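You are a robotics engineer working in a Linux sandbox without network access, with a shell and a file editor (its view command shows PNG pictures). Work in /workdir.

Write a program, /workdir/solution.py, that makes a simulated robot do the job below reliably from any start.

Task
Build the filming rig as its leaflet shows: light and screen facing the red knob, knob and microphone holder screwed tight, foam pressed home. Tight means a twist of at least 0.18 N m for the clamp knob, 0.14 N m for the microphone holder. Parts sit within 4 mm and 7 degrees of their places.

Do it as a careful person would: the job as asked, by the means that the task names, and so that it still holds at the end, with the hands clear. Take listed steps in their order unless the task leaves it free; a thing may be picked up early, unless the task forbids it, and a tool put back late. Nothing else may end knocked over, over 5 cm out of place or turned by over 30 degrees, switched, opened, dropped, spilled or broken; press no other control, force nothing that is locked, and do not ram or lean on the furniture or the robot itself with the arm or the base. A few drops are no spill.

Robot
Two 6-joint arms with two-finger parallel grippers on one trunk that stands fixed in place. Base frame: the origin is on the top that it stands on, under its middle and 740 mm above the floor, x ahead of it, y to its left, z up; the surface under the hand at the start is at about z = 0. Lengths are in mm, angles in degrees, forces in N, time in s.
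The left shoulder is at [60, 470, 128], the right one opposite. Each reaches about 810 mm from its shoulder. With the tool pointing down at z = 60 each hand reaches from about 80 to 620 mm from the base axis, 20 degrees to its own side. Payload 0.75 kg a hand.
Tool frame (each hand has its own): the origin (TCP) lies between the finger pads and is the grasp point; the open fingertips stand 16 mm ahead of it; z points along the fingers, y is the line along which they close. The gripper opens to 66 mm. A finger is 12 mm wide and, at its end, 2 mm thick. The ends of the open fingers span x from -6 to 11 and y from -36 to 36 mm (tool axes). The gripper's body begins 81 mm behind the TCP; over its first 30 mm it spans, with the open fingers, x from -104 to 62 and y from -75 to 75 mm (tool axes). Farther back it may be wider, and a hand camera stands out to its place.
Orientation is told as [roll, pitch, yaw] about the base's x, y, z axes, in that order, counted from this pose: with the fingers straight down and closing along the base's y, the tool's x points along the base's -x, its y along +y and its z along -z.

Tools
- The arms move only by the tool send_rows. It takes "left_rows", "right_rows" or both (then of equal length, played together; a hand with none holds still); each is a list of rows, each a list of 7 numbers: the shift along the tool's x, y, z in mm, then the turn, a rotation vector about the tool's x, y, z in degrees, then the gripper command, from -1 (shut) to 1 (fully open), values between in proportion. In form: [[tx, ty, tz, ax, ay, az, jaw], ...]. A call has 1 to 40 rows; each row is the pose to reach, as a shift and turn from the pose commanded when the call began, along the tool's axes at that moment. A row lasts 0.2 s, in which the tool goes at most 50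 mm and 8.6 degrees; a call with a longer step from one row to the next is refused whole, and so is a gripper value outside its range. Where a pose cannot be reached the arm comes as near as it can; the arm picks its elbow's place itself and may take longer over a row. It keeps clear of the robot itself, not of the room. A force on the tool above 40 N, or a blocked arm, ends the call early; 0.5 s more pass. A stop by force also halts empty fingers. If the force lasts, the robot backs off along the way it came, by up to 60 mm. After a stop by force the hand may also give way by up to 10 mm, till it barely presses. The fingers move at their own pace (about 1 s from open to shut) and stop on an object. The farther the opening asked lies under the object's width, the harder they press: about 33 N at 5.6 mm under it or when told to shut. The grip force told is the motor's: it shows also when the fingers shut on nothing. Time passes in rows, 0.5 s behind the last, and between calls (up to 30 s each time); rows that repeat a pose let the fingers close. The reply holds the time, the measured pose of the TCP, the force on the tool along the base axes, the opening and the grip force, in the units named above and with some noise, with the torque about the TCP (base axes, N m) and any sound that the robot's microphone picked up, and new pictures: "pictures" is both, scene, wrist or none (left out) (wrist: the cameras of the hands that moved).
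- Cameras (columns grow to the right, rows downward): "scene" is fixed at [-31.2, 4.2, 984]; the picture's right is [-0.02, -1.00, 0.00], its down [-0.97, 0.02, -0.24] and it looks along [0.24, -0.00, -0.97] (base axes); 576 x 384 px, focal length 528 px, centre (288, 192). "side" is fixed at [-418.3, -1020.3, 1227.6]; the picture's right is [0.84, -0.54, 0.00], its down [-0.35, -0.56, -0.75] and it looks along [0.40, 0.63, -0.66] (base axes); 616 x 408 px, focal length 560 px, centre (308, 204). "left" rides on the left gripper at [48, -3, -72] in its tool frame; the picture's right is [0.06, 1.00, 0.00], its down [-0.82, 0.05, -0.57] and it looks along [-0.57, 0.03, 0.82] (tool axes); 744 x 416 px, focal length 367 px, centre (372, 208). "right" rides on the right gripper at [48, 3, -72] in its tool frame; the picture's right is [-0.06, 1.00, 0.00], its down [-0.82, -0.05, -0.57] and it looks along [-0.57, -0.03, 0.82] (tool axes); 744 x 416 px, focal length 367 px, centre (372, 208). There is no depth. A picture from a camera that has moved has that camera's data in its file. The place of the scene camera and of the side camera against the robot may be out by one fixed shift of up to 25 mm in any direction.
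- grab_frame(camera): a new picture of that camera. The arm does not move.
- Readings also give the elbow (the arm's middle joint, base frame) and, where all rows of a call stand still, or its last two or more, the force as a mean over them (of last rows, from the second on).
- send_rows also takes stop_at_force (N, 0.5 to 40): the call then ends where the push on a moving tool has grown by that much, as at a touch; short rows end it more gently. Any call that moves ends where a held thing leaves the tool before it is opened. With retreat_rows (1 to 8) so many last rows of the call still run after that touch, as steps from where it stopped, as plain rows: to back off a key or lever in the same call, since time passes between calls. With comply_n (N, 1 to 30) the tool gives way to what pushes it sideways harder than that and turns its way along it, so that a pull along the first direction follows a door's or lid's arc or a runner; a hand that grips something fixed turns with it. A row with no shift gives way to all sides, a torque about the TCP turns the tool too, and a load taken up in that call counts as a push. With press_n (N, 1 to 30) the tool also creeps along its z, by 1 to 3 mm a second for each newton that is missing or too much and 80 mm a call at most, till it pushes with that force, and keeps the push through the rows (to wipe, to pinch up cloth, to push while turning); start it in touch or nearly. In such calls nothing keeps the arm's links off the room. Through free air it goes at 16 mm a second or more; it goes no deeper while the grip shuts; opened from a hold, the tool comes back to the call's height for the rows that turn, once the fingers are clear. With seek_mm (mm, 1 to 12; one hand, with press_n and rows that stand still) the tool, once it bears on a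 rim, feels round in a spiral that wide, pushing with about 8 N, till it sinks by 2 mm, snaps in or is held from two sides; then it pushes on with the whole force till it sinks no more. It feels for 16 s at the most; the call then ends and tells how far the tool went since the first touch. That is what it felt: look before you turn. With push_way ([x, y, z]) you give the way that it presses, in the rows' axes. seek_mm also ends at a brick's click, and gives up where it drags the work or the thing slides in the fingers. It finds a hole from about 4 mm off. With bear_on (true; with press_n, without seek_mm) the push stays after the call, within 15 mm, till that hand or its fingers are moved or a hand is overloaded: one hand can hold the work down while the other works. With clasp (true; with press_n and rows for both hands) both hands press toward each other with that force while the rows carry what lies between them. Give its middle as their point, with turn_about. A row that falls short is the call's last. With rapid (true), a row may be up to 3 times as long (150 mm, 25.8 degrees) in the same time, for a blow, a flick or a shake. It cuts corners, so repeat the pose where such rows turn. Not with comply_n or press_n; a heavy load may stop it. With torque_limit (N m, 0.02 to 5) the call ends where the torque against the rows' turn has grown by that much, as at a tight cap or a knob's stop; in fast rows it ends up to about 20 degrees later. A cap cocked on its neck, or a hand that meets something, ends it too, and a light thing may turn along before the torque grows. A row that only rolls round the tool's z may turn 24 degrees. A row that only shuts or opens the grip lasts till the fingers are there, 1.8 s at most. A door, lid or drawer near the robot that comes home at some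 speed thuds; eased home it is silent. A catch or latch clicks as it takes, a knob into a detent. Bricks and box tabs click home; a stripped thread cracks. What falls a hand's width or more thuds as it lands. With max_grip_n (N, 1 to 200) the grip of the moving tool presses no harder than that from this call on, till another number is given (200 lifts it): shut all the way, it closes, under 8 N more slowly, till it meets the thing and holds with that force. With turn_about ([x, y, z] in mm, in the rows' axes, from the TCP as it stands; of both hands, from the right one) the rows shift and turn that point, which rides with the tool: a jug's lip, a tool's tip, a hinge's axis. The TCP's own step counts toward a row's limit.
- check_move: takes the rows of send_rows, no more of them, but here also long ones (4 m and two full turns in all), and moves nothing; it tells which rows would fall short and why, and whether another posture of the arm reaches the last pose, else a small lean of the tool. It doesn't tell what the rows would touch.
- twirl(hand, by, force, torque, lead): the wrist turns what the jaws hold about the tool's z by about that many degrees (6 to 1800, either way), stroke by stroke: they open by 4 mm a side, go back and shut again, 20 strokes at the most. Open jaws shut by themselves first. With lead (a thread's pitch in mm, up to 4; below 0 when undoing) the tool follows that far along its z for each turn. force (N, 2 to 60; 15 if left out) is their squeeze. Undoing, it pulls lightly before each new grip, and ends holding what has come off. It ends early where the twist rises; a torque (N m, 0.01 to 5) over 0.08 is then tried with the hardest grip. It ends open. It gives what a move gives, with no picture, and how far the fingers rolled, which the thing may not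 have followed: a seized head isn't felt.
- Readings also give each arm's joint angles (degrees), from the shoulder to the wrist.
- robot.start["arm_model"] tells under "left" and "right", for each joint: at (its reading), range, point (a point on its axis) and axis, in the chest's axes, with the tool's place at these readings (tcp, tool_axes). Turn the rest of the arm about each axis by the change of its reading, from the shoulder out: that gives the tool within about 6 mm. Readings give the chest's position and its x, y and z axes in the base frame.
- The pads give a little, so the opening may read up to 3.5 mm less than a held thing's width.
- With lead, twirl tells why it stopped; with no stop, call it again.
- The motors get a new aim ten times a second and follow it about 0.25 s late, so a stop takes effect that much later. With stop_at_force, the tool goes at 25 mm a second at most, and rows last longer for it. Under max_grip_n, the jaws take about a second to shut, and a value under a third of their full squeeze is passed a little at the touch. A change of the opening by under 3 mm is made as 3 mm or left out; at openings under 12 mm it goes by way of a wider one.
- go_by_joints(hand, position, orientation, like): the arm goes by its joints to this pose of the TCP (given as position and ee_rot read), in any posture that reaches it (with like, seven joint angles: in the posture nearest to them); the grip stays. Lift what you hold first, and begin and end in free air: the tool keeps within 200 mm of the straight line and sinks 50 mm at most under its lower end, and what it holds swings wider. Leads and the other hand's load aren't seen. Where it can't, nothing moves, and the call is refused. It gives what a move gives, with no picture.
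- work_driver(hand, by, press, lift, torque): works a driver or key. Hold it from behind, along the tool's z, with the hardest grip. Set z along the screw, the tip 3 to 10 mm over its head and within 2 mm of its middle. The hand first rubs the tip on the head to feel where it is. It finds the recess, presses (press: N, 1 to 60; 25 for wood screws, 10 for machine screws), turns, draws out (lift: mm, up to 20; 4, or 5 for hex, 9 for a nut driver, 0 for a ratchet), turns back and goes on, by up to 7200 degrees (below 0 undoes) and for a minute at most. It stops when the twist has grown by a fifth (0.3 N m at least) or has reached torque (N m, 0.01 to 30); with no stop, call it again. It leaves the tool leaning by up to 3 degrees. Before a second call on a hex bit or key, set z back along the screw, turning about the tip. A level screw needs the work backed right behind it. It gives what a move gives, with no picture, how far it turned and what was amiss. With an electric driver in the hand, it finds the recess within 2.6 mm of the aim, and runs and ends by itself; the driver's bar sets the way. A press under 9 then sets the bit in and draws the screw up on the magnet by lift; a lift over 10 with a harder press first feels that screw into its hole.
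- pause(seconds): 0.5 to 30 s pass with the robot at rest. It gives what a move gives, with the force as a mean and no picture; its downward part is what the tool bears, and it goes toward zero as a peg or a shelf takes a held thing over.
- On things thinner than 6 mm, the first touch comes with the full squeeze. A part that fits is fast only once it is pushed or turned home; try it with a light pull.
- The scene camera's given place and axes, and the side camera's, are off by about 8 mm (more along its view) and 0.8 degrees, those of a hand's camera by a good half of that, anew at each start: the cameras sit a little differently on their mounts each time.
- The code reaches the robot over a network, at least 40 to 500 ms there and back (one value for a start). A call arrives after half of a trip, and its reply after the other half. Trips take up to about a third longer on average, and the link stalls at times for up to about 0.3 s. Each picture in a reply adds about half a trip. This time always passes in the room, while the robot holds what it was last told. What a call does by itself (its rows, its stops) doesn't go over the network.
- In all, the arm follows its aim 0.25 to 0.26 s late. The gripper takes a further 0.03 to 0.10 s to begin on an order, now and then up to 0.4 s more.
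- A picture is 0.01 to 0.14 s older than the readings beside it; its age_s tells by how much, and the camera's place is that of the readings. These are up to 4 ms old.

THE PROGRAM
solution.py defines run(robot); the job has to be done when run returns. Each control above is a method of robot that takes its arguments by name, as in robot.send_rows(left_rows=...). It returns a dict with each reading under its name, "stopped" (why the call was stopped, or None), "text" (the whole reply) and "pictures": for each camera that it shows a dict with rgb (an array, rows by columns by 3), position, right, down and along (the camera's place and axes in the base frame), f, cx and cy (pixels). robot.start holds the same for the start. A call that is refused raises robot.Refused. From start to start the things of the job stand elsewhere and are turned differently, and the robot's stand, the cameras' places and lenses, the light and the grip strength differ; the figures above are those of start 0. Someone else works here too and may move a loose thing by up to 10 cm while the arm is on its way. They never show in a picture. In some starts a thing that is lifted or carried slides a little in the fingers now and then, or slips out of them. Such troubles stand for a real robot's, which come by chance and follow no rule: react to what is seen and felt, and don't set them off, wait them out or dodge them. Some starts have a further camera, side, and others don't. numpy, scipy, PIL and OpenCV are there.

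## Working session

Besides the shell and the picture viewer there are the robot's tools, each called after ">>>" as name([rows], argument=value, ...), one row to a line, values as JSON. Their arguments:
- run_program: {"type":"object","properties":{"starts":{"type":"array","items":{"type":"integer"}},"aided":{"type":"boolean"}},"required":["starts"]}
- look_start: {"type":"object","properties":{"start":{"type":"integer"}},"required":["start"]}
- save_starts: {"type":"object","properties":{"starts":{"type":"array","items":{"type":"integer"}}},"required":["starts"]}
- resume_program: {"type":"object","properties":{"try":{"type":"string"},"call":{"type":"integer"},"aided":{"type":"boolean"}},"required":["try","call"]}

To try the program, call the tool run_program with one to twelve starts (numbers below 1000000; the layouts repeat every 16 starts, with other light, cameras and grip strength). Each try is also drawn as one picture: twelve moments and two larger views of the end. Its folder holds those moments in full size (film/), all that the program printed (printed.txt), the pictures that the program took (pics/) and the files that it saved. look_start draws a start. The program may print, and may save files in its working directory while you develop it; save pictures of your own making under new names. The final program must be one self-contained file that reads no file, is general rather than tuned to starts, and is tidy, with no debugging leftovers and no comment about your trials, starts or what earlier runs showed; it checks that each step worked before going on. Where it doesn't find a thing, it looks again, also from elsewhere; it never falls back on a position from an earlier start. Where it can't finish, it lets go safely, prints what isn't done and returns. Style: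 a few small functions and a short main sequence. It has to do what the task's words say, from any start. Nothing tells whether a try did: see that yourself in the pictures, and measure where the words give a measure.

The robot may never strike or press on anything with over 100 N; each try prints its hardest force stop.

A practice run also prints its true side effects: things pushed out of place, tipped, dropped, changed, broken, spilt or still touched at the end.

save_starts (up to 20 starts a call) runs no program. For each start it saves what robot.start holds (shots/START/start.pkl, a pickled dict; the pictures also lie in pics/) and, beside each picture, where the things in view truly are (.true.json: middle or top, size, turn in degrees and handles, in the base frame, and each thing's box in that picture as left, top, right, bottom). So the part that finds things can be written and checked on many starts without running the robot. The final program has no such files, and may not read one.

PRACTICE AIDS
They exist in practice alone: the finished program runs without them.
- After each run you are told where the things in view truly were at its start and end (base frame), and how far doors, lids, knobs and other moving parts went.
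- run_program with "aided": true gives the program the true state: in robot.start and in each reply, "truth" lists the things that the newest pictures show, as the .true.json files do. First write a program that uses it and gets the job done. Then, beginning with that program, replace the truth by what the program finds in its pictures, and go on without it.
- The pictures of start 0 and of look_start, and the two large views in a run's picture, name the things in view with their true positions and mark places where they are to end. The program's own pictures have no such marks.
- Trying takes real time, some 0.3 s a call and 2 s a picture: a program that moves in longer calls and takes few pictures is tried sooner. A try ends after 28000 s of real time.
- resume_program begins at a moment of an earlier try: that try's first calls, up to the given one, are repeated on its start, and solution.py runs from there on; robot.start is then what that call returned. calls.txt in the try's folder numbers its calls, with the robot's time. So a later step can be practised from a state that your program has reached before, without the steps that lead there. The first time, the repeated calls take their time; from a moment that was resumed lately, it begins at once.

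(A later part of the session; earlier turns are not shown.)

```bash
cd /workdir && cat src/d_belief.py
```

```text
# ---------------------------------------------------------------- what is known about where things are

class Belief:
    """A Kalman filter over a tree of frames: error holds a correction on trial, cov its covariance."""

    def __init__(self):
        self.frames, self.error, self.cov = [], np.zeros(0), np.zeros((0, 0))

    def add(self, frame, spread):
        self.frames.append(frame)
        self.error, self.cov = np.pad(self.error, (0, 6)), np.pad(self.cov, (0, 6))
        self.cov[-6:, -6:] = np.diag(np.square(spread))
        return slice(len(self.error) - 6, len(self.error))

    def accept(self):
        for frame in self.frames:
            frame.accept()
        self.error[:] = 0

    def save(self):
        return self.cov.copy(), [dict(vars(frame)) for frame in self.frames]

    def restore(self, saved):
        self.cov = saved[0].copy()
        for frame, state in zip(self.frames, saved[1]):
            vars(frame).update(state)


class Frame:
    """A pose relative to a parent frame, with six error terms in the filter."""

    def __init__(self, belief, parent, local, spread=(0,) * 6):
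        self.belief, self.parent, self.local = belief, parent, local
        self.terms = belief.add(self, spread)

    def step(self):
        return self.local @ twist(self.belief.error[self.terms])

    def accept(self):
        self.local = self.step()

    def own_effect(self):
        return np.eye(6)

    def pose(self):
        return self.parent.pose() @ self.step() if self.parent else self.step()

    def family(self):
        """Itself and all that rides on it."""
        return [self] + [kin for frame in self.belief.frames if frame.parent is self for kin in frame.family()]

    def effect(self):
        """How each error term of the filter moves this frame, in its own axes."""
        A = adjoint(inv(self.step())) @ self.parent.effect() if self.parent else np.zeros((6, len(self.belief.error)))
        A[:, self.terms] = self.own_effect()
        return A

    def effect_against(self, other):
        return self.effect() - adjoint(inv(self.pose()) @ other.pose()) @ other.effect()

    def loosen(self, spread, about=None):
        """Adds doubt along and round the axes of a pose (by default its own)."""
        B = (np.eye(6) if about is None else adjoint(inv(self.pose()) @ about)) * spread
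        self.belief.cov[self.terms, self.terms] += B @ B.T

    def attach(self, parent):
        """From now on it rides with another frame."""
        F = np.eye(len(self.belief.error))
        F[self.terms] = self.effect_against(parent)
        self.belief.cov = F @ self.belief.cov @ F.T
        self.parent, self.local = parent, inv(parent.pose()) @ self.pose()

    def rebase(self, T):
        """Moves the frame's axes by T while the thing itself stays."""
        F = np.eye(len(self.belief.error))
        F[self.terms, self.terms] = adjoint(inv(T))
        self.local, self.belief.cov = self.local @ T, F @ self.belief.cov @ F.T

    def put(self, parent, local, spread, about=None):
        """Forgets what was known of it and starts anew."""
        self.parent, self.local = parent, local
        self.belief.cov[self.terms], self.belief.cov[:, self.terms] = 0, 0
        self.loosen(spread, about)

    def tell(self, rows, misses, spread):
        """Takes in that this frame's twist in its parent, times rows, equals misses."""
        cov = self.belief.cov
        A = np.zeros((len(rows), len(cov)))
        A[:, self.terms] = rows
        gain = cov @ A.T @ np.linalg.inv(A @ cov @ A.T + np.diag(np.square(spread)))
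        self.belief.error[:] = gain @ misses
        self.belief.cov = cov - gain @ A @ cov
        self.belief.accept()


class Thing(Frame):
    """A part of the rig or another thing on the table; without a parent, its place isn't known."""

    def __init__(self, belief, name):
        super().__init__(belief, None, np.eye(4))
        self.name, self.fast = name, False
        self.skin = np.vstack([points for solid in self.solids for eye in ([900, 0, 0], [0, 900, 0], [40, 40, 900])
                               for points, _, _ in solid.edges(np.array(eye, float), 12)])
        self.skin = np.unique(self.skin.round(1), axis=0)
        self.middle = (self.skin.min(0) + self.skin.max(0)) / 2
        self.radius = norm(self.skin - self.middle, axis=1).max() + 5

    @property
    def solids(self):
        """Its shape; the foam is as thin as the fingers press it."""
        if self.name != "foam" or not isinstance(self.parent, Hand):
            return SOLIDS[self.name]
        squash, closing = np.clip((41.4 - self.parent.arm.gap) / 42, 0, 0.5), self.local[1] * [1, 1, 0, 0]
        return [Placed(solid, np.eye(4) - squash * np.outer(closing, closing)) for solid in SOLIDS[self.name]]

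    def centre(self):
        return apply(self.pose(), self.middle)


class Camera(Frame):
    def __init__(self, name, *frame):
        super().__init__(*frame)
        self.name = name


class Hand(Frame):
    """The true tool frame of an arm: its error terms are the offsets of the joints' readings."""

    def __init__(self, table, arm):
        self.arm, self.name, self.offsets, self.seen_at = arm, arm.name, np.zeros(6), arm.q
        mount = Frame(table.belief, table, arm.shoulder, (6, 6, 1.5, 0.1, 0.1, 0))
        super().__init__(table.belief, mount, None, (0.8, 0.6, 0.6, 2, 1.8, 1.8))
        eye = shift(48, -3 * SIDE[arm.name], -72) @ turn(Z * (90 - 3.44 * SIDE[arm.name])) @ turn(X * -35.1)
        self.camera = Camera(arm.name, table.belief, self, eye, (3, 3, 7, 0.3, 0.3, 0.3))

    @property
    def solids(self):
        return finger_solids(self.arm.gap)

    def step(self):
        return forward(self.arm.q + self.offsets + self.belief.error[self.terms])[0]

    def accept(self):
        self.offsets = self.offsets + self.belief.error[self.terms]

    def own_effect(self):
        q = self.arm.q + self.offsets
        return untwist(inv(forward(q)[0]) @ forward(q + 0.01 * np.eye(6))[0]).T / 0.01

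    def age(self):
        """The offsets wander a little as the posture changes."""
        self.loosen(np.array([1, 1, 1, 2, 2, 2]) * 0.004 * np.sqrt(np.abs(self.arm.q - self.seen_at).max()))
        self.seen_at = self.arm.q

    def pose_at(self, q):
        return self.parent.pose() @ forward(q + self.offsets)[0]

    def joints_for(self, T):
        return backward(inv(self.parent.pose()) @ T) - self.offsets

    def balls(self, q, gap):
        """Centres (for each set of joint angles) and radii of the balls that make up fingers, hand and arm."""
        T, elbow = forward(np.atleast_2d(q) + self.offsets)
        own = np.vstack([finger_balls(gap), HAND_BALLS])
        wrist, share = T[:, :3, 3] - TOOL * T[:, :3, 2], np.linspace(0.15, 1, 7)[:, None]
        centres = np.hstack([apply(T, own[:, :3]), wrist[:, None] + share * (elbow - wrist)[:, None],
                             share[2:] * elbow[:, None]])
        return apply(self.parent.pose(), centres), np.r_[own[:, 3], np.full(12, 36)]

    def body(self, q=None, gap=None):
        centres, radii = self.balls(self.arm.q if q is None else q, self.arm.gap if gap is None else gap)
        return Balls(np.c_[centres[0], radii])


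# ---------------------------------------------------------------- fitting outlines to pictures

WAYS, MATCH = 8, 0.5


class Picture:
    """A picture and its edges; robot lists the parts of the robot that may hide something in it."""

    def __init__(self, shot, camera, q):
        self.camera, self.q, self.robot = camera, q, []
        self.f, self.middle = shot["f"], np.array([shot["cx"], shot["cy"]]) - 0.5
        self.rgb = shot["rgb"].astype(np.float32)
        self.size = np.array(self.rgb.shape[1::-1])

    def pose(self):
        """Where the camera was, by all that is known now."""
        return self.camera.pose() if self.q is None else self.camera.parent.pose_at(self.q) @ self.camera.local

    @contextlib.contextmanager
    def moment(self):
        """For a while, the hand that took it counts as standing where it stood then."""
        postures = {} if self.q is None else {self.camera.parent.arm: self.camera.parent.arm.q}
        for arm in postures:
            arm.q = self.q
        yield
        for arm, q in postures.items():
            arm.q = q

    def project(self, points):
        return points[..., :2] / np.maximum(points[..., 2:], 1) * self.f + self.middle

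    def holds(self, points, border=4):
        uv = self.project(points)
        return (points[..., 2] > 20) & np.all((uv > border) & (uv < self.size - 1 - border), -1)

    def normals(self, points, ways):
        return unit(self.project(points + 0.1 * ways) - self.project(points))[..., ::-1] * [1, -1]

    def pixels(self, uv):
        at = np.clip(uv + 0.5, 0, self.size - 1).astype(int)
        return at[..., 1], at[..., 0]

    def sample(self, uv):
        uv = uv.astype(np.float32)
        return cv2.remap(self.rgb, uv[..., 0], uv[..., 1], cv2.INTER_LINEAR, borderMode=cv2.BORDER_REPLICATE)

    def nearest_edges(self, uv, normals, reach):
        """Along each normal, the offset of the likeliest edge and how clear it is (0 to 1)."""
        s = np.arange(-reach - 1, reach + 1.1, 0.5)
        line = uv[:, None] + normals[:, None] * s[:, None]
        profile = sum(self.sample(line + k * normals[:, None, ::-1] * [1, -1]) for k in (-1.5, 0, 1.5)) / 3
        slope = norm(profile[:, 2:] - profile[:, :-2], axis=2)
        before, here, after, s = slope[:, :-2], slope[:, 1:-1], slope[:, 2:], s[2:-2]
        strength = here / (0.03 * norm(profile[:, 2:-2], axis=2) + 2)
        peak = (here >= before) & (here > after) & (strength > 0.6)
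        best = np.arange(len(uv)), (peak * np.minimum(strength, 4) ** 1.5 * np.exp(-2 * (s / reach) ** 2)).argmax(1)
        offset = s + 0.25 * (before - after) / np.minimum(before - 2 * here + after, -1e-6)
        return offset[best] * peak[best], np.minimum(strength[best] / 1.6, 1) * peak[best]

    def edge_distances(self):
        """For faint and for clear edges, and for each direction, every pixel's distance to such an edge."""
        smooth = np.log(cv2.GaussianBlur(self.rgb, (0, 0), 0.9) + 38)
        gx, gy = [(cv2.Sobel(smooth, -1, k, 1 - k) * 1000).astype(np.int16) for k in (1, 0)]
        doubled = ((gx + 1j * gy) ** 2).sum(2)
        way = np.angle(doubled) / (2 * np.pi) * WAYS
        maps = np.empty((WAYS,) + way.shape + (2,), np.uint8)
        for level, least in enumerate((130, 350)):
            edges = cv2.Canny(gx, gy, 0.7 * least, least, L2gradient=True) > 0
            for k in range(WAYS):
                others = ~(edges & (np.abs(wrap(way - k, WAYS)) < 0.95))
                maps[k, ..., level] = np.minimum(cv2.distanceTransform(others.astype(np.uint8), cv2.DIST_L2, 3) + 0.4, 255)
        return maps

    def closeness(self, uv, normals, slack):
        """How near (0 to 1) each pixel lies to an edge of the same direction."""
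        way = np.round(heading(normals) / 180 * WAYS).astype(int) % WAYS
        return np.clip(1.15 - self.edge_distances[(way, *self.pixels(uv))] / np.float32(slack), 0, 1).mean(-1)


def in_sight(picture, points, blockers):
    """Which points (camera axes) show. Each blocker is: solids, their pose, a margin and a radius round that pose."""
    seen, rays = picture.holds(points), unit(points)
    for solids, pose, margin, radius in blockers:
        near = pose[:3, 3] @ pose[:3, 3] - (rays @ pose[:3, 3]) ** 2 < radius ** 2
        back = inv(pose)
        for solid in solids:
            open_to = near & seen
            if open_to.any():
                seen[open_to] = ~solid.hides(apply(back, points[open_to]), back[:3, 3], margin)
    return seen


def outline(picture, solids, T, blockers, spacing=4.0):
    """The edge points of solids at pose T (camera axes) that are in sight: places, directions and ways out."""
    eye = inv(T)[:3, 3]
    pieces = [piece for solid in solids
              for piece in solid.edges(eye, max(norm(eye - solid.middle), 60) / picture.f * 0.7 * spacing)]
    edge = np.stack([np.vstack(column) for column in zip(*pieces)])
    gaps = norm(np.diff(picture.project(apply(T, edge[0])), axis=0, prepend=0), axis=1)
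    edge = edge[:, np.diff(np.cumsum(np.minimum(gaps, spacing)) // (0.85 * spacing), prepend=0) > 0]
    return edge[:, in_sight(picture, apply(T, edge[0]), [(solids, T, -0.15, np.inf), *blockers])]


def pixel_rates(picture, T, points):
    """How the points' pixels move as the frame T that carries them is twisted."""
    p = apply(T, points)
    by_place = np.concatenate([np.zeros((len(p), 2, 2)) + np.eye(2), -p[:, :2, None] / p[:, 2:, None]], 2)
    by_shift = by_place * (picture.f / p[:, 2:, None]) @ T[:3, :3]
    return np.concatenate([by_shift, np.radians(np.cross(points[:, None], by_shift))], 2)


def edge_rates(picture, T, edge):
    """The same for the points of an outline, across their edges."""
    normals = picture.normals(apply(T, edge[0]), edge[1] @ T[:3, :3].T)
    return np.einsum("ni,nij->nj", normals, pixel_rates(picture, T, edge[0]))


def leverage(J):
    """Weights that let the few edge points which tell of some movement count against the many that don't."""
    H = J.T @ J
    return np.sqrt((J @ np.linalg.inv(H + 4 * np.trace(H[:3, :3]) / len(J) * np.eye(6)) * J).sum(1))


def rough_twist(picture, T, edge, doubt):
    """Searches the doubt about a pose for the twist that lays the outline best on the picture's edges."""
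    total = np.cumsum(leverage(edge_rates(picture, T, edge)))
    points, ways, _ = edge[:, np.searchsorted(total, np.linspace(0, total[-1], min(len(total), 160)))]
    sizes, axes = np.linalg.eigh(doubt)
    root = axes * np.sqrt(np.maximum(sizes, 0))
    rates = pixel_rates(picture, T, points).reshape(-1, 6) @ root
    _, spreads, modes = np.linalg.svd(rates / np.sqrt(len(points)), full_matrices=False)
    uv, normals = picture.project(apply(T, points)), picture.normals(apply(T, points), ways @ T[:3, :3].T)
    best, width = np.zeros((1, 6)), 1.5 * spreads[0]
    while width > 1.5:
        tries = best[random.integers(len(best), size=1500)]
        tries = np.vstack([best, tries + random.normal(size=tries.shape) * np.minimum(width / (spreads + 1e-6), 1.3)
                           * (spreads > 0.15 * width)])
        width /= 2
        moved = uv + (tries @ modes @ rates.T).reshape(len(tries), -1, 2)
        score = picture.closeness(moved, normals, max(0.8 * width, 2.5)).mean(1)
        best = tries[np.argsort(0.004 * (tries ** 2).sum(1) - score)[:40]]
    return root @ (best[0] @ modes)


def fit(picture, thing, solids, blockers, least=MATCH):
    """Lays the outline of a thing's solids on a picture; if at least that share lies on edges, it tells the filter.

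    Returns the share, or None where too little of the thing is in sight.
    """
    belief, camera = thing.belief, picture.camera
    T = inv(camera.pose()) @ thing.pose()
    edge = outline(picture, solids, T, blockers)
    if len(edge[0]) < 14:
        return None
    A = thing.effect_against(camera)
    doubt = A @ belief.cov @ A.T
    floor = np.diag(np.square([0.06 + 0.0006 * norm(T[:3, 3])] * 3 + [0.06] * 3))
    ray = inv(T)[:3, 3] - edge[0].mean(0)
    floor[:3, :3] += np.outer(ray, ray) * 0.04 / (np.cross(edge[0], unit(ray)).var(0).sum() + 25)
    shows = np.array([1, 1, 1, 1, 1, thing.name not in ROUND_PARTS])
    rough = rough_twist(picture, T, edge, doubt * np.outer(shows, shows))
    belief.error[:] = belief.cov @ A.T @ np.linalg.solve(doubt + floor, rough)
    leeway, zoom = np.zeros(6), np.clip(picture.f / norm(ray) / 2.2, 1, 2)
    for reach in (5, 4, 3, 2, 2):
        A = thing.effect_against(camera)
        doubt, moved = A @ belief.cov @ A.T + floor, A @ belief.error + leeway
        T = inv(camera.pose()) @ thing.pose() @ twist(leeway)
        if reach == 3 or (reach == 5 and rough.any()):
            edge = outline(picture, solids, T, blockers)
            if len(edge[0]) < 14:
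                belief.error[:] = 0
                return None
        points = apply(T, edge[0])
        normals = picture.normals(points, edge[1] @ T[:3, :3].T)
        offsets, clear = picture.nearest_edges(picture.project(points), normals, round(reach * zoom))
        J, left = edge_rates(picture, T, edge), offsets
        for _ in range(4):
            weight = clear / (1 + (3 * left / reach / zoom) ** 2) ** 2 * min(1.0, 12 / np.sqrt(len(J)))
            H = J.T @ (J * weight[:, None])
            pull = np.linalg.solve(np.eye(6) + H @ doubt, J.T @ (weight * offsets) + H @ moved)
            left = offsets - J @ (doubt @ pull - moved)
        belief.error[:], leeway = belief.cov @ A.T @ pull, floor @ pull
    share = np.average(clear * (np.abs(left) < 1.2 * zoom), weights=(0.4 + 0.6 * edge[2].any(1)) * leverage(J))
    surprise = pull @ doubt @ pull
    note(picture, thing, points, clear * (np.abs(left) < 1.2 * zoom), share, surprise)  # DEV
    share -= max(surprise - 25, 0) / 100
    if share >= least:
        gain = belief.cov @ A.T
        shrink = gain @ np.linalg.solve(np.eye(6) + H @ doubt, H) @ gain.T
        belief.cov = belief.cov - (shrink + shrink.T) / 2
        belief.accept()
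    belief.error[:] = 0
    return share


def camera_pose(shot):
    T = shift(shot["position"])
    T[:3, :3] = Rotation.from_matrix(np.transpose([shot["right"], shot["down"], shot["along"]])).as_matrix()
    return T


class Scene:
    """The robot and the things on its table."""

    def __init__(self, robot):
        self.robot, belief = robot, Belief()
        self.table = Frame(belief, None, np.eye(4))
        self.hands = [Hand(self.table, Arm(robot, name)) for name in SIDE]
        self.cameras = [Camera(name, belief, self.table, camera_pose(shot), (14, 14, 18, 0.8, 0.8, 0.8))
                        for name, shot in robot.start["pictures"].items() if name not in SIDE]
        self.things = {name: Thing(belief, name) for name in SOLIDS}
        self.base, self.board = self.things["base"], self.things["board"]

    def known(self):
        return [frame for frame in self.table.family() if isinstance(frame, Thing)]

    def loads(self, *hands):
        return [thing for thing in self.things.values() if thing.parent in hands]

    def other(self, hand):
        return self.hands[hand is self.hands[0]]

    def jolt(self, by=1.5):
        """After a touch, base and board may have shifted a little."""
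        for thing in self.base, self.board:
            thing.loosen((by, by, 0, 0, 0, 0.6 * by))

    def blockers(self, picture, *apart):
        """All that may hide something in a picture."""
        back = inv(picture.pose())
        things = [(thing.solids, back @ thing.pose(), -0.4, thing.radius + norm(thing.middle))
                  for thing in self.known() if thing not in apart]
        return [*picture.robot, ([Balls(STAND)], back, 0.0, np.inf), *things]

    def take(self, camera):
        shot = self.robot.grab_frame(camera=camera.name)["pictures"][camera.name]
        picture, back = Picture(shot, camera, camera.parent.arm.q if camera.name in SIDE else None), inv(camera.pose())
        for hand in self.hands:
            hand.age()
            picture.robot.append((hand.solids, back @ hand.pose(), 1.0, 110))
            if camera is not hand.camera:
                picture.robot.append(([hand.body()], back, 3.0, np.inf))
        return picture

    def study(self, picture, things=None):
        """Fits things (by default all) to a picture; tells for each one in sight how well it matched."""
        with picture.moment():
            shares = {thing: fit(picture, thing, thing.solids, self.blockers(picture, thing))
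                      for thing in (self.known() if things is None else things) if thing.name != "leaflet"}
        return {thing: share for thing, share in shares.items() if share is not None}

    def study_socket(self, picture, ring):
        """The ring may turn about its own axis in the fingers, which nothing but its socket shows."""
        before = ring.belief.save()
        was = ring.pose()  # DEV
        ring.loosen((0, 0, 0, 0, 3, 0), ring.pose() @ shift(HUB))
        if (fit(picture, ring, ring.solids[1:], self.blockers(picture)) or 0) < 0.72:
            ring.belief.restore(before)
        log("  socket", untwist(inv(was) @ ring.pose())[4])  # DEV

    def measure(self, thing, cameras, spread, about=None):
        """Looks at a thing that may have moved by a spread, or by several times that, and keeps the best fit.

        Tells how well each thing in sight matched, in the picture where it matched best.
        """
        pictures, belief = [self.take(camera) for camera in cameras], thing.belief
        shares = [self.study(picture, [other for other in self.known() if other is not thing]) for picture in pictures]
        before, trials = belief.save(), []
        for scale, ordered in itertools.product((0.4, 1, 3, 7), itertools.permutations(pictures)):
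            belief.restore(before)
            thing.loosen(scale * np.array(spread), about)
            own = [self.study(picture, [thing]) for picture in ordered]
            found = [share[thing] for share in own if share]
            trials.append((sum(found) - 0.012 * scale, own, belief.save()))
            if min(found, default=1) > 0.93:
                break
        _, own, after = max(trials, key=first)
        belief.restore(after)
        noted(pictures, thing, trials)  # DEV
        for picture in pictures:
            if thing.name == "ring" and thing.parent is self.other(picture.camera.parent):
                self.study_socket(picture, thing)
        return {seen: max(share.get(seen, 0) for share in shares + own) for seen in set().union(*shares, *own)}
```

```bash
cd /workdir && cat src/e_find.py src/f_plan.py
```

```text
# ---------------------------------------------------------------- finding things anywhere on the table

CELL = 6
CELLS = np.stack(np.meshgrid(np.arange(-160, 740, CELL), np.arange(-620, 620, CELL), [0.0], indexing="ij"), -1)[:, :, 0]
MIDFIELD = CELLS[36:104:4, 30:-30:4].reshape(-1, 3)
GRID = np.array(list(itertools.product(range(-5, 6), range(-5, 6), [0]))) / 5


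def ground(scene, points, apart=()):
    """The height of what lies under points: the table, the base or the board."""
    height = np.zeros(points.shape[:-1])
    for thing in scene.base, scene.board:
        if thing.parent and thing not in apart:
            plate = thing.solids[0]
            height[np.all(np.abs(apply(inv(thing.pose()), points)[..., :2]) < plate.high[:2], -1)] = plate.high[2]
    return height


def room_round(things, points):
    """How far points are from the nearest of the things, up to 90 mm."""
    least = np.full(len(points), 90.0)
    for thing in things:
        local = apply(inv(thing.pose()), points)
        near = norm(local - thing.middle, axis=1) < thing.radius + 80
        for solid in thing.solids if near.any() else ():
            least[near] = np.minimum(least[near], solid.distance(local[near]))
    return least


def resting(thing, tilt):
    """The pose of a thing that rests with this tilt, its middle over the origin."""
    T = turn(tilt)
    return shift(*-apply(T, thing.middle)[:2], -apply(T, thing.skin)[:, 2].min()) @ T


def propped(scene, thing, T):
    """The pose in which a thing comes to rest if it is let down, from pose T, on whatever lies under it."""
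    own, centre = apply(T, thing.skin), apply(T, thing.middle)
    foot = np.r_[centre[:2], own[:, 2].min()]
    props = np.vstack([apply(other.pose(), other.skin) for other in scene.known()] + [foot - 500 * Z])
    level = apply(inv(T), props * [1, 1, 0] + centre * Z)
    under = np.min([solid.distance(level) for solid in thing.solids], 0) < 0
    own[:, 2] = foot[2] + ground(scene, own) - own[:, 2]
    planes = ConvexHull(np.vstack([own, props[under], props[-1]]) - foot).equations
    height, normal = min(((-plane[3] / plane[2], plane[:3]) for plane in planes if plane[2] > 0), key=first)
    return shift(foot + height * Z) @ aligning(Z, normal) @ shift(-foot) @ T


class Clue:
    """What one picture tells about where a thing is."""

    def __init__(self, scene, picture, thing):
        self.picture, self.back = picture, inv(picture.pose())
        self.blockers = scene.blockers(picture, *thing.family())
        bare = apply(self.back, MIDFIELD)
        bare = bare[in_sight(picture, bare, self.blockers)]
        wood = picture.rgb[picture.pixels(picture.project(bare))] if len(bare) > 20 else picture.rgb.reshape(-1, 3)
        warmth = wood[:, 0] / (wood[:, 2] + 20)
        wood = np.median(wood[warmth >= np.percentile(warmth, 30)], 0)
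        c = np.log(cv2.GaussianBlur(picture.rgb, (0, 0), 0.8) / wood + 0.04)
        self.tint = np.dstack([c[..., 0] - c[..., 1], c[..., 2] - c[..., 1], c.mean(2)])
        self.alike = self.coloured(COLOURS[thing.name])

    def coloured(self, colours):
        return np.any([cv2.inRange(self.tint, *np.transpose(box).astype(float)) for box in colours], 0)

    def shows(self, points):
        return in_sight(self.picture, apply(self.back, points), self.blockers)

    def matches(self, points, colours=None):
        points, alike = apply(self.back, points), self.coloured(colours) if colours else self.alike
        return alike[self.picture.pixels(self.picture.project(points))] & self.picture.holds(points)

    def confirms(self, marks, T):
        """How many more of the marks on the near face of a flat thing at pose T have their colour than not."""
        near = [(apply(T, [point]), colours) for point, colours in marks if point[1] * unit(inv(self.back @ T)[:3, 3])[1] > 1]
        return sum(2 * int(self.matches(at, colours)[0]) - 1 for at, colours in near if self.shows(at)[0])

    def rate(self, solids, T, moves, slack):
        """How well edges and colours suit solids at pose T after each of the moves, and how much that counts."""
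        picture, scale = self.picture, self.picture.f / norm(apply(self.back, T[:3, 3]))
        edge = outline(picture, solids, self.back @ T, self.blockers, 5)
        if len(edge[0]) < 8:
            return np.zeros(len(moves)), 0.0
        points, ways, out = edge[:, ::len(edge[0]) // 120 + 1] @ T[:3, :3].T
        points = points + T[:3, 3] + moves[:, None]
        normals = picture.normals(apply(self.back, points[len(moves) // 2]), ways @ self.back[:3, :3].T)
        edges = picture.closeness(picture.project(apply(self.back, points)), normals, 2.5 + slack * scale).mean(1)
        rim = out.any(1)
        step = out[rim] * (2.5 / scale + slack)
        colour = self.matches(points[:, rim] - step) * (1 - 0.7 * self.matches(points[:, rim] + step))
        return edges * (0.3 + 0.7 * np.sqrt(colour.sum(1) / (rim.sum() + 1))), np.sqrt(len(edge[0]))


def likely_spots(scene, thing, clues, rest):
    """The places where a blob of the thing's colour and size shows in most pictures, the best first."""
    size = np.ptp(apply(rest, thing.skin), axis=0)
    floor = CELLS + ground(scene, CELLS, [thing])[..., None] * Z * (thing.radius < 120)
    cells = floor + Z * np.median(apply(rest, thing.skin)[:, 2])
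    matches = np.array([clue.matches(cells) for clue in clues])
    open_to = matches.sum(0) >= min(2, 1 + len(clues) // 8)
    open_to[open_to] = Balls(STAND).distance(cells[open_to]) > 8
    if thing.name == "leaflet":
        open_to &= cells[..., 0] > 200
    elif scene.things["leaflet"].parent:
        behind = apply(inv(scene.things["leaflet"].pose()), cells)
        open_to &= (behind[..., 1] < -12) | (np.abs(behind[..., 0]) > 222) & (behind[..., 1] < 150)
    open_to[open_to] = room_round(set(scene.known()) - set(thing.family()), cells[open_to]) > 2
    shown = np.array([clue.shows(cells[open_to]) for clue in clues])
    share = np.zeros(open_to.shape)
    share[open_to] = ((matches[:, open_to] & shown).sum(0) / (shown.sum(0) + 0.12 * len(clues))) ** 2
    blur = np.sqrt(size[0] * size[1]) / 3.5 / CELL
    blob = cv2.GaussianBlur(share, (0, 0), blur) - 2 * cv2.GaussianBlur(share, (0, 0), 3 * blur)
    peaks = (blob == cv2.dilate(blob, np.ones((2 * int(1.5 * blur) + 3,) * 2))) & (blob > max(0.15 * blob.max(), 0.01))
    return floor[peaks][np.argsort(-blob[peaks])[:6]]


def scan(clues, solids, T, span):
    """Shifts solids over the table by up to a span from pose T; tells the best rating and the shift that has it."""
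    ratings, counts = zip(*[clue.rate(solids, T, GRID * span, span / 5) for clue in clues])
    rating = np.array(counts) @ ratings / (sum(counts) + 2)
    return rating.max(), GRID[rating.argmax()] * span


def search_seat(thing, clues, seat):
    """The best rating and pose for a thing that is in a seat or stands beside it."""
    at = 0 * X
    for span in 0.4 * thing.radius, 0.13 * thing.radius, 3:
        rating, move = scan(clues, thing.solids, shift(at) @ seat, span)
        at = at + move
    log("    seat", thing.name, seat[:3, 3], at, rating)  # DEV
    return rating * (1 if abs(at @ seat[:3, 1]) < 5 else 0.85), shift(at) @ seat


def search_spot(scene, thing, clues, spot, rest, period, leaning):
    """The best rating and pose for a thing that rests near a spot, level or leaning on other things."""
    solids = [Placed(solid, inv(thing.pose()) @ kin.pose()) for kin in thing.family() for solid in kin.solids]
    probes, span, step = apply(shift(spot) @ rest, thing.skin[::4]), 0.4 * thing.radius + 8, 15
    clues = sorted(clues, key=lambda c: -c.shows(probes).mean() * c.picture.f / norm(apply(c.back, spot)))

    def rated(at, yaw, views):
        T = shift(at) @ turn(Z * yaw) @ rest
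        T = propped(scene, thing, T) if leaning else T
        rating, move = scan(clues[:views], solids, T, span)
        return rating, shift(move) @ T, at + move, yaw

    tries = [rated(spot, yaw, 3) for yaw in range(0, period, step)]
    for keep in (3, 2, 2):
        span, step = max(span / 3, 3), step / 2.5
        tries = [max((rated(at, yaw + k * step, 5) for k in ((-1, 0, 1) if period > 1 else [0])), key=first)
                 for _, _, at, yaw in sorted(tries, key=first)[-keep:]]
        if thing.name == "leaflet" and 6 < span < 20:  # Its panels look alike, so all places along its foot are tried.
            _, pose, at, yaw = max(tries, key=first)
            tries = [rated(at + along_foot * pose[:3, 0], yaw, 8) for along_foot in range(-220, 221, 20)]
    rating, pose = max(tries, key=first)[:2]
    log("    spot", thing.name, leaning, apply(pose, thing.middle), rotvec(pose), rating)  # DEV
    return rating * (room_round(set(scene.known()) - set(thing.family()), apply(pose, thing.skin)).min() > -4), pose


def search(scene, thing, clues, rests, seats):
    """The pose of a thing, lying free or near one of some seats, that suits the pictures best, and its rating."""
    found = [(0.0, np.eye(4))] + [search_seat(thing, clues, seat) for seat in seats]
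    for leaning, (tilt, period) in itertools.product((False, True) if seats else [False], rests):
        if leaning and max(found, key=first)[0] > 0.65:
            break
        rest = resting(thing, tilt)
        for spot in likely_spots(scene, thing, clues, rest):
            found.append(search_spot(scene, thing, clues, spot, rest, period, leaning))
            if found[-1][0] > 0.55:
                break
    return max(found, key=first)


def right_way_round(thing, clues):
    """Turns the frame of the ring or the phone the way that the marks on it show."""
    axes, marks = MARKS[thing.name]
    flips = [shift(thing.middle) @ turn(180 * axis) @ shift(-thing.middle) for axis in (0 * X, *axes)]
    log("  marks", [sum(clue.confirms(marks, thing.pose() @ flip) for clue in clues) for flip in flips])  # DEV
    thing.rebase(max(flips, key=lambda flip: sum(clue.confirms(marks, thing.pose() @ flip) for clue in clues)))


# ---------------------------------------------------------------- keeping clear

class Room:
    """All that one hand has to keep clear of. A load is a thing and its pose in the hand."""

    def __init__(self, scene, hand, apart=(), others=None):
        self.hand, things = hand, [thing for thing in scene.known() if thing not in apart]
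        self.load = [apply(thing.local, thing.skin) for thing in things if thing.parent is hand]
        self.things = [thing for thing in things if thing.parent is not hand]
        self.bodies = [scene.other(hand).body()] if others is None else others
        leaflet = scene.things["leaflet"]
        self.wall = leaflet.pose()[0, 3] + 200 if leaflet.parent else 560

    def distance(self, points):
        """How far points are from the table, the wall, the robot's stand and the things."""
        flat = points.reshape(-1, 3)
        each = flat[:, 2], self.wall - flat[:, 0], Balls(STAND).distance(flat), room_round(self.things, flat)
        return np.min(each, 0).reshape(points.shape[:-1])

    def clearance(self, q, gap=None):
        """The free space round arm, hand and load for each set of joint angles."""
        centres, radii = self.hand.balls(q, max(self.hand.arm.gap, self.hand.arm.opening) if gap is None else gap)
        own = norm(centres[:, -16:-12, None] - centres[:, None, -11:-8], axis=3).min((1, 2)) - 50
        for points in self.load:
            centres = np.hstack([centres, apply(self.hand.pose_at(np.atleast_2d(q)), points)])
            radii = np.r_[radii, np.zeros(len(points))]
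        least = self.distance(centres)
        for body in self.bodies:
            least = np.minimum(least, body.distance(centres.reshape(-1, 3)).reshape(least.shape) - 0.5 * radii)
        return np.where(own < 0, own, (least - radii).min(1))

    def passable(self, a, b, margin):
        """Whether the straight way between two postures keeps a margin, which may shrink toward its ends."""
        path = resample([a, b], 18)
        free, gone = self.clearance(path), 3.0 * np.arange(len(path))
        return np.all(free > np.minimum(np.minimum(free[0] + gone, free[-1] + gone[::-1]), margin) - 3.1)

    def route(self, start, goal):
        """Postures that lead from start to goal."""
        for margin, count in ((28, 14), (28, 50), (16, 80)):
            if self.passable(start, goal, margin):
                return [goal]
            sides = []
            for end in (start, goal):
                raised = self.hand.joints_for(np.array([shift(Z * h) @ self.hand.pose_at(end) for h in (50, 100, 170)]))
                stops = raised[random.integers(3, size=count)] + random.normal(size=(count, 6)) * [10, 10, 12, 12, 12, 20]
                stops = np.clip(np.vstack([raised, stops - [0, 8, 0, 0, 0, 0]]), *JOINT_RANGE)
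                sides.append([end] + [q for q in stops[self.clearance(stops) > margin] if self.passable(end, q, margin)])
            pairs = sorted(itertools.product(*sides), key=lambda pair: len(resample([start, *pair, goal], 10)))
            for a, b in pairs[:6 * count]:
                if self.passable(a, b, margin):
                    return [a, b, goal]
        raise NoWay(f"the {self.hand.name} hand has no free way")


def travel(scene, hand, q, opening=None):
    """Takes a hand to a posture by a free way; its fingers may change their opening as it goes."""
    if spare_range(q) < -4:
        raise NoWay(f"the {hand.name} hand can't reach that far")
    hand.arm.opening = hand.arm.opening if opening is None else opening
    hand.arm.follow(Room(scene, hand).route(hand.arm.q, q))


def upright(x, y, z, yaw, lean=0):
    """A tool pose with the fingers down, leaning toward the heading that its camera looks along."""
    return shift(x, y, z) @ turn(Z * yaw) @ turn(Y * (180 - lean))


def parking(hand):
    return hand.joints_for(upright(290, 490 * SIDE[hand.name], 320, -90 * SIDE[hand.name]))


def viewpoints(scene, hand, point, distances, others=None):
    """Free postures from which a hand's camera has a point in the part of its picture that no finger hides."""
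    cameras = np.array([shift(point) @ turn(Z * yaw) @ turn(X * (slope + 90)) @ turn(Z * roll) @ shift(0, 0, -distance)
                        @ turn(X * -12) for yaw in range(0, 360, 20) for slope in (25, 40, 55, 70)
                        for roll in (0, 180) for distance in distances])
    q = hand.joints_for(cameras @ inv(hand.camera.local))
    q = q[spare_range(q) > 0]
    return q[Room(scene, hand, others=others).clearance(q, WIDEST) > 30] if len(q) else q
```

```bash
cd /workdir && cat src/g_grasp.py src/h_look.py
```

```text
# ---------------------------------------------------------------- choosing grasps

BACK_OFF, LIFT, FOAM_SQUEEZE = 55, 45, 16
Leg = collections.namedtuple("Leg", "hand grasp start end")


@dataclasses.dataclass(eq=False)
class Grasp:
    """The tool's pose on a thing, the width between the fingers, and how unwelcome that hold is."""
    pose: np.ndarray
    width: float
    cost: float


def pinches(point, closing, ways, width, depth, cost=0.0):
    """Grasps that close along one axis on a point, the fingertips reaching depth past it; ways are (way, cost)."""
    for (way, extra), side in itertools.product(ways, (1, -1)):
        T = shift(point)
        T[:3, :3] = np.c_[np.cross(side * closing, way), side * closing, way]
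        yield Grasp(T @ shift(-3 * (depth < 15), 0, depth - 15.5), width, cost + extra)


def fan(axis, angles, dear=60.0, middle=-Z):
    """Ways to come in that lean from the middle one; a lean of dear degrees costs 1."""
    return [(turn(axis * a)[:3, :3] @ middle, abs(a) / dear) for a in angles]


def all_grasps(name):
    leans = range(-90, 91, 15)
    if name == "cradle":
        yield from pinches((0, 59.2, 28), Y, fan(Y, leans), 5, 14)
        yield from pinches((0, 20, 4), X, fan(X, range(-180, 180, 30)), 50, 2, 3)
        yield from pinches((0, -8, 2.75), Z, fan(Z, leans[::2], 90, Y), 5.5, 10, 3)
        for x in (-18, 18):
            yield from pinches((x, 25, 2.75), Z, fan(Z, leans[2:-2:2], 90, -np.sign(x) * X), 5.5, 10, 3)
    if name == "knob":
        yield from pinches(24.5 * Z, Y, fan(Y, [0]), 27, 15.5)
        yield from pinches(20.5 * Z, Y, fan(Y, range(15, 166, 15)), 27, 6, 0.5)
        yield from pinches(6 * Z, Y, fan(Y, range(0, 46, 15), 60, Z), 17.6, 4, 2)
    if name == "holder":
        yield from pinches(54 * Z, Y, fan(Y, [0]), 29, 15.5)
        yield from pinches(51 * Z, Y, fan(Y, range(30, 91, 10), 200), 29, 7, 0.5)
        yield from pinches(14 * Z, Y, fan(Y, range(0, 91, 30), 200, Z), 23.5, 6, 1.5)
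    if name == "post":
        yield from pinches(84 * Z, Y, fan(Y, leans[6:]), 16, 12)
        yield from pinches(75 * Z, Y, fan(Y, leans[8:]), 16, 1, 1)
    if name == "ring":
        for angle in range(-120, 121, 20):
            spoke = turn(Y * angle)[:3, 2]
            point, cost = HUB + 61 * spoke, 2.5 * abs(spoke[0])
            yield from pinches(point, Y, fan(Y, range(-60, 61, 20), 90, -spoke), 20, 9, cost)
            for face in (1, -1):
                yield from pinches(point, spoke, fan(spoke, range(-40, 41, 20), 90, face * Y), 23, 5, cost + 0.6)
    if name == "phone":
        for x in range(-60, 61, 12):
            yield from pinches((x, 0, 60), Y, fan(Y, leans, 150), 9, 12, abs(x) / 25)
    if name == "microphone":
        yield from pinches(70.5 * Z, Y, fan(Y, leans[6:]), 26, 5)
        yield from pinches(50 * Z, Y, fan(Y, (90, 105)), 20, 7)
        yield from pinches(60 * Z, Y, fan(Y, leans[8:11]), 34, 8, 1)
    if name == "foam":
        yield from pinches(19 * Z, Y, fan(Y, leans[6:]), 42, 8)


def scoops():
    """Slanting grasps on all edges of a lying phone, each with the grasp that it turns into when lifted."""
    edges = [((x, 0, 35 + 25 * side), -side * Z) for x in (-56, -28, 0, 28, 56) for side in (1, -1)]
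    edges += [((62 * side, 0, z), -side * X) for z in (14, 35, 56) for side in (1, -1)]
    flat = [grasp for point, way in edges for grasp in pinches(point, Y, fan(Y, (0, 30, -30), 60, way), 9, 9)]
    return {Grasp(grasp.pose @ shift(6 * Z) @ turn(X * slant) @ shift(-6 * Z), 7 + abs(slant) / 3, grasp.cost + abs(slant) / 3):
            grasp for grasp in flat for slant in range(-30, 31, 10)}


def stand_off(thing, grasp):
    """How far back from a grasp the fingers can move sideways without touching the thing."""
    fingers = np.vstack([finger_balls(gap)[:, :3] for gap in (0, grasp.width)])
    for back in range(20, 100, 5):
        if min(solid.distance(apply(grasp.pose, fingers - back * Z)).min() for solid in thing.solids) > 8:
            break
    return back


@functools.cache
def grasps_of(thing):
    """The grasps in which nothing but the fingertips touches the thing, and from which they soon come clear."""
    def fits(grasp):
        fingers = apply(grasp.pose, finger_balls(grasp.width)[:, :3])
        return all((solid.distance(fingers) > finger_balls(0)[:, 3] - 1.2).all()
                   and (solid.distance(apply(grasp.pose, HAND_BALLS[:, :3])) > HAND_BALLS[:, 3] + 7).all()
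                   for solid in thing.solids)

    return [grasp for grasp in all_grasps(thing.name) if fits(grasp) and stand_off(thing, grasp) <= BACK_OFF - 10]


def likenesses(thing):
    """The turns that leave a thing looking the same."""
    if thing.name == "post":
        flips = np.eye(4), shift(95 * Z) @ turn(180 * X)
        return np.array([turn(Z * a) @ flip for a in (0, 90, 180, 270) for flip in flips])
    return np.array([turn(Z * a) for a in range(0, 360, 15 if thing.name in ROUND_PARTS else 360)])


def rate_grasp(room, grasp, poses, rise):
    """What a grasp costs on a thing at each of some poses, if the thing is to go straight up or down by rise."""
    T = poses @ grasp.pose
    q = room.hand.joints_for(np.vstack([T, T @ shift(-0.4 * BACK_OFF * Z), T @ shift(-BACK_OFF * Z),
                                        shift(0.5 * rise * Z) @ T, shift(rise * Z) @ T])).reshape(5, -1, 6)
    spare, costs = spare_range(q).min(0), np.full(len(poses), np.inf)
    fine = (spare > 0) & (np.ptp(q, axis=0).max(1) < 70)
    if fine.any():
        opened = room.clearance(q[:3, fine].reshape(-1, 6), min(grasp.width + 12, WIDEST)).reshape(3, -1)
        free = np.vstack([opened, room.clearance(q[3:, fine].reshape(-1, 6), grasp.width).reshape(2, -1)])
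        tight = 5 / np.maximum(free[0], 0.1) + 16 / np.maximum(free[1:].min(0), 0.1)
        costs[fine] = np.where(free.min(0) > 1.5, grasp.cost / 2 + tight + 5 / (spare[fine] + 2), np.inf)
    return costs


def best_holds(scene, thing, pose, rise, choices):
    """For each choice of hand and grasp that will do, the least cost and the likeness of the pose that has it."""
    rooms, alike = {hand: Room(scene, hand, [thing], others=[]) for hand in scene.hands}, pose @ likenesses(thing)
    costs = {(hand, grasp): rate_grasp(rooms[hand], grasp, alike, rise) for hand, grasp in choices}
    return {choice: (row.min(), alike[row.argmin()]) for choice, row in costs.items() if row.min() < np.inf}


def cheapest_leg(starts, ends):
    legs = [(starts[key][0] + ends[key][0], Leg(*key, starts[key][1], ends[key][1])) for key in starts if key in ends]
    return min(legs, key=first, default=(np.inf, None))


def stopovers(scene, thing, rests):
    """Poses in which a part can be left for a while: in its place on the board, or on free spots of the table."""
    if thing.name in STORED and scene.board.parent:
        yield from (scene.board.pose() @ STORED[thing.name].pose @ turn(Z * yaw) for yaw in (0, 180))
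    spots, room = MIDFIELD, Room(scene, scene.hands[0], [thing])
    free = np.minimum(room_round(room.things, spots + 10 * Z), Balls(STAND).distance(spots))
    merit = np.minimum(free, 75) - 0.06 * norm(spots - [290, 0.3 * thing.centre()[1], 0], axis=1)
    for _ in range(3):
        spot = spots[np.where(free > thing.radius, merit, -np.inf).argmax()]
        merit[norm(spots - spot, axis=1) < 110] -= 1000
        for tilt, period in rests:
            yield from (shift(spot) @ turn(Z * yaw) @ resting(thing, tilt) for yaw in range(0, period, 45))


def ways_by_stopover(scene, thing, picks, places):
    """Plans that put the thing down and take it anew."""
    standing = [rest for rest in RESTS[thing.name] if not rest[0].any() and thing.name not in STORED]
    for pose in stopovers(scene, thing, standing):
        stops = best_holds(scene, thing, pose, LIFT, picks | places)
        (a, out), (b, on) = cheapest_leg(picks, stops), cheapest_leg(stops, places)
        yield a + b + 1, [out, on]


def holds_in_air(hand, holds, poses):
    """The cheapest ways for a hand to hold a thing at one of some poses: cost, grasp and pose."""
    grasps = sorted((grasp for owner, grasp in holds if owner is hand), key=lambda grasp: holds[hand, grasp][0])[:40]
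    ways = [(holds[hand, grasp][0] + grasp.cost / 2, grasp, pose) for grasp in grasps for pose in poses]
    if not ways:
        return []
    T = np.array([pose @ grasp.pose for _, grasp, pose in ways])
    spare = np.minimum(*[spare_range(hand.joints_for(T @ shift(-back * Z))) for back in (0, BACK_OFF)])
    return sorted(((cost + 5 / (s + 2), *way) for (cost, *way), s in zip(ways, spare) if s > 3), key=first)[:25]


def ways_by_air(scene, thing, picks, places):
    """Plans that pass the thing from one hand to the other."""
    pairs = []
    for giver, x, yaw, tilt in itertools.product(scene.hands, (240, 330), range(0, 360, 30), (0, 90)):
        poses = shift(x, 0, 330) @ turn(Z * yaw) @ turn(X * tilt) @ shift(-thing.middle) @ likenesses(thing)[::3]
        sides = holds_in_air(giver, picks, poses), holds_in_air(scene.other(giver), places, poses)
        pairs += [(a[0] + b[0] + 2 + tilt / 60, giver, a[1:], b[1:]) for a, b in itertools.product(*sides)
                  if norm(apply(a[2] @ a[1].pose, -80 * Z) - apply(b[2] @ b[1].pose, -80 * Z)) > 150]
    for cost, giver, (old, given), (new, taken) in sorted(pairs, key=first)[:1500]:
        taker = scene.other(giver)
        q = giver.joints_for(given @ old.pose), taker.joints_for(taken @ new.pose)
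        room = Room(scene, taker, [thing], others=[giver.body(q[0], old.width + 12)])
        if (room.clearance(q[1], new.width + 20) > 12 and Room(scene, giver, [thing], []).clearance(q[0]) > 25
                and room.distance(apply(given, thing.skin)).min() > 25):
            yield cost, [Leg(giver, old, picks[giver, old][1], given), Leg(taker, new, taken, places[taker, new][1])]
            return


def present_hold(thing):
    """The hold in which a hand has a thing just now, in the form that best_holds gives."""
    return {(thing.parent, Grasp(inv(thing.local), thing.parent.arm.gap, 0)): (0, thing.pose())}


def plan_legs(scene, thing):
    """How to bring a thing to its seat: in one go, or with a new grasp on the way."""
    seat, choices = SEATS[thing.name], dict.fromkeys(itertools.product(scene.hands, grasps_of(thing)))
    picks = present_hold(thing) if thing.parent in scene.hands else best_holds(scene, thing, thing.pose(), LIFT, choices)
    places = best_holds(scene, thing, scene.base.pose() @ seat.pose, seat.entry + 20, choices | picks)
    cost, leg = cheapest_leg(picks, places)
    plans = [(cost, [leg])]
    if cost > 5.5:
        plans += ways_by_stopover(scene, thing, picks, places)
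    if min(plans, key=first)[0] > 12:
        plans += ways_by_air(scene, thing, picks, places)
    cost, legs = min(plans, key=first)
    log("plan", thing.name, len(picks), len(places), np.array([p[0] for p in plans]).round(1)[:8], cost)  # DEV
    if cost == np.inf:
        raise Lost(thing, "can't be brought to its place from where it seems to be")
    return legs


# ---------------------------------------------------------------- looking round

ROUND = [(280, 270, -90, 0), (150, 160, -10, 0), (370, 190, -170, -10), (270, -20, 90, -28), (330, 240, -110, 22),
         (200, 380, 0, 0)]
LOOSE = ("foam", "knob", "cradle", "microphone", "holder")


def park(scene, hand):
    if np.abs(hand.arm.q - parking(hand)).max() > 6:
        travel(scene, hand, parking(hand))
        hand.arm.reset_aim()


def wake(scene):
    """Takes the hands out of the way and learns from the fingers how their cameras sit."""
    for hand in scene.hands:
        hand.arm.follow([hand.arm.q + [0, -12, 0, 0, 8, 0], parking(hand)])
        hand.arm.reset_aim()
        for opening in (20, WIDEST):
            hand.arm.grip(opening)
            fit(scene.take(hand.camera), hand, hand.solids, [], 0.4)


def look_from(scene, hand, q):
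    """A list with the picture from a posture, empty if there is no way to it."""
    with contextlib.suppress(NoWay):
        travel(scene, hand, q, None if scene.loads(hand) else WIDEST)
        picture = scene.take(hand.camera)
        scene.study(picture)
        return [picture]
    return []


def look_round(scene):
    """Pictures of the whole table from both hands."""
    pictures = []
    for hand in scene.hands:
        park(scene, scene.other(hand))
        for x, y, yaw, lean in ROUND:
            q = hand.joints_for(upright(x, y * SIDE[hand.name], 320, yaw * SIDE[hand.name], lean))
            if spare_range(q) > 0 and Room(scene, hand).clearance(q) > 25:
                pictures += look_from(scene, hand, q)
        park(scene, hand)
    return pictures


def look_about(scene, point, height):
    """Pictures of one place from above a height, from sides as different as the hands can reach."""
    pictures = []
    for hand in scene.hands:
        park(scene, scene.other(hand))
        postures = viewpoints(scene, hand, point, (height + 30, height + 110))
        eyes = (hand.pose_at(postures) @ hand.camera.local)[:, :3, 3] if len(postures) else np.zeros((0, 3))
        novelty = np.where(eyes[:, 2] > height, 1000 - norm(eyes - point, axis=1), 0)
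        for _ in range(3):
            if novelty.max(initial=0) > 90:
                pictures += look_from(scene, hand, postures[novelty.argmax()])
                novelty = np.minimum(novelty, norm(eyes - eyes[novelty.argmax()], axis=1))
        park(scene, hand)
    return pictures


def find(scene, thing, pictures, rests, least=0.45, seats=()):
    """Searches the pictures for a thing and, if it shows well enough, takes it to be there."""
    thing.parent = None
    rating, pose = search(scene, thing, [Clue(scene, picture, thing) for picture in pictures], rests, seats)
    log("find", thing.name, rating, pose[:3, 3], rotvec(pose))  # DEV
    if rating > least:
        thing.put(scene.table, pose, (3, 3, 0.2, 0, 0, 3), shift(apply(pose, thing.middle)))
    return rating > least


def confirm(scene, thing, pictures):
    """Fits a thing that was just found to the pictures; tells whether most of them bear it out."""
    if thing.name in SEATS:
        thing.loosen((0, 0, 2, 4, 4, 0), shift(thing.centre()))
    before = thing.belief.save()
    shares = [share for picture in pictures for share in scene.study(picture, [thing]).values()]
    borne_out = np.median(shares or [0]) > MATCH + 0.1
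    if not borne_out:
        thing.belief.restore(before)
    if thing.name in MARKS:
        right_way_round(thing, [Clue(scene, picture, thing) for picture in pictures])
    log("refound", borne_out, thing.centre(), thing.pose()[2, :3], Dev.truth.get(thing.name, {}).get("centre"))  # DEV
    return borne_out


def find_again(scene, thing):
    """Looks for a thing: first round the place where it was last, then everywhere."""
    last = thing.centre() if thing.parent else MIDFIELD.mean(0)
    seats = [root.pose() @ seats[thing.name].pose @ shift(0.5 * seats[thing.name].rest * Z)
             for root, seats in ((scene.base, SEATS), (scene.board, STORED)) if thing.name in seats and root.parent]
    thing.parent = None
    pictures = look_about(scene, last * [1, 1, 0], 380 if thing.radius > 90 else 270)
    pictures += [scene.take(camera) for camera in scene.cameras]
    if find(scene, thing, pictures, RESTS[thing.name], 0.45, seats) and confirm(scene, thing, pictures):
        return
    thing.parent = None
    pictures += look_round(scene)
    if not find(scene, thing, pictures, RESTS[thing.name], 0.38, seats):
        raise Setback(f"the {thing.name} can't be found")
    confirm(scene, thing, pictures)


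def take_stock(scene):
    """Finds the things on the table: base and board roughly from afar, then all of them with the hands' cameras."""
    wake(scene)
    for name, seat in STORED.items():
        scene.things[name].put(scene.board, seat.pose, (0.5, 0.5, 0.3, 1, 1, 1))
    pictures = [scene.take(camera) for camera in scene.cameras]
    for thing in scene.base, scene.board:
        if find(scene, thing, pictures[:1], RESTS[thing.name], 0.3):
            thing.put(scene.table, thing.local, (60, 60, 0, 0, 0, 6))
    for picture in pictures:
        scene.study(picture, [thing for thing in (scene.base, scene.board) if thing.parent])
    pictures += look_round(scene)
    for name in ("base", "board", "leaflet", *LOOSE):
        if not scene.things[name].parent:
            find(scene, scene.things[name], pictures, RESTS[name][:2 if name in ("holder", "microphone") else 1])
    return True


def vagueness(scene, hand, q, thing, pose, bodies):
    """By about how many mm a hand's picture from a posture would leave the pose of a thing in doubt."""
    view = Picture(scene.robot.start["pictures"][hand.name], hand.camera, q)
    T = inv(view.pose()) @ pose
    view.robot = [(OPEN_FINGERS, inv(hand.camera.local), 1.0, np.inf), (bodies, inv(view.pose()), 3.0, np.inf)]
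    J = edge_rates(view, T, outline(view, thing.solids, T, scene.blockers(view, thing), 12))
    return np.sqrt(np.diag(np.linalg.inv(J.T @ J + 0.05 * np.eye(6))) @ [1, 1, 1, 0.5, 0.5, 0])


def vantages(scene, hand, thing, stages):
    """Takes an idle hand to one good view of a thing after another. A stage is a pose of it and what hides it then."""
    postures = viewpoints(scene, hand, apply(stages[0][0], 0.4 * thing.middle), (170, 220, 290), [b for _, b in stages])
    views = []
    for q in postures[::len(postures) // 70 + 1]:
        doubt = sum(vagueness(scene, hand, q, thing, pose, [body]) for pose, body in stages) / len(stages)
        views.append((doubt + np.abs(q - hand.arm.q).max() / 900, q))
    tried = []
    for doubt, q in sorted(views, key=first):
        eye = hand.pose_at(q)[:3, 3]
        if len(tried) < 3 and all(norm(eye - other) > 70 for other in tried):
            tried.append(eye)
            log("vantage", hand.name, len(postures), doubt, eye)  # DEV
            try:
                travel(scene, hand, q, WIDEST)
            except NoWay:
                continue
            yield hand.camera
```

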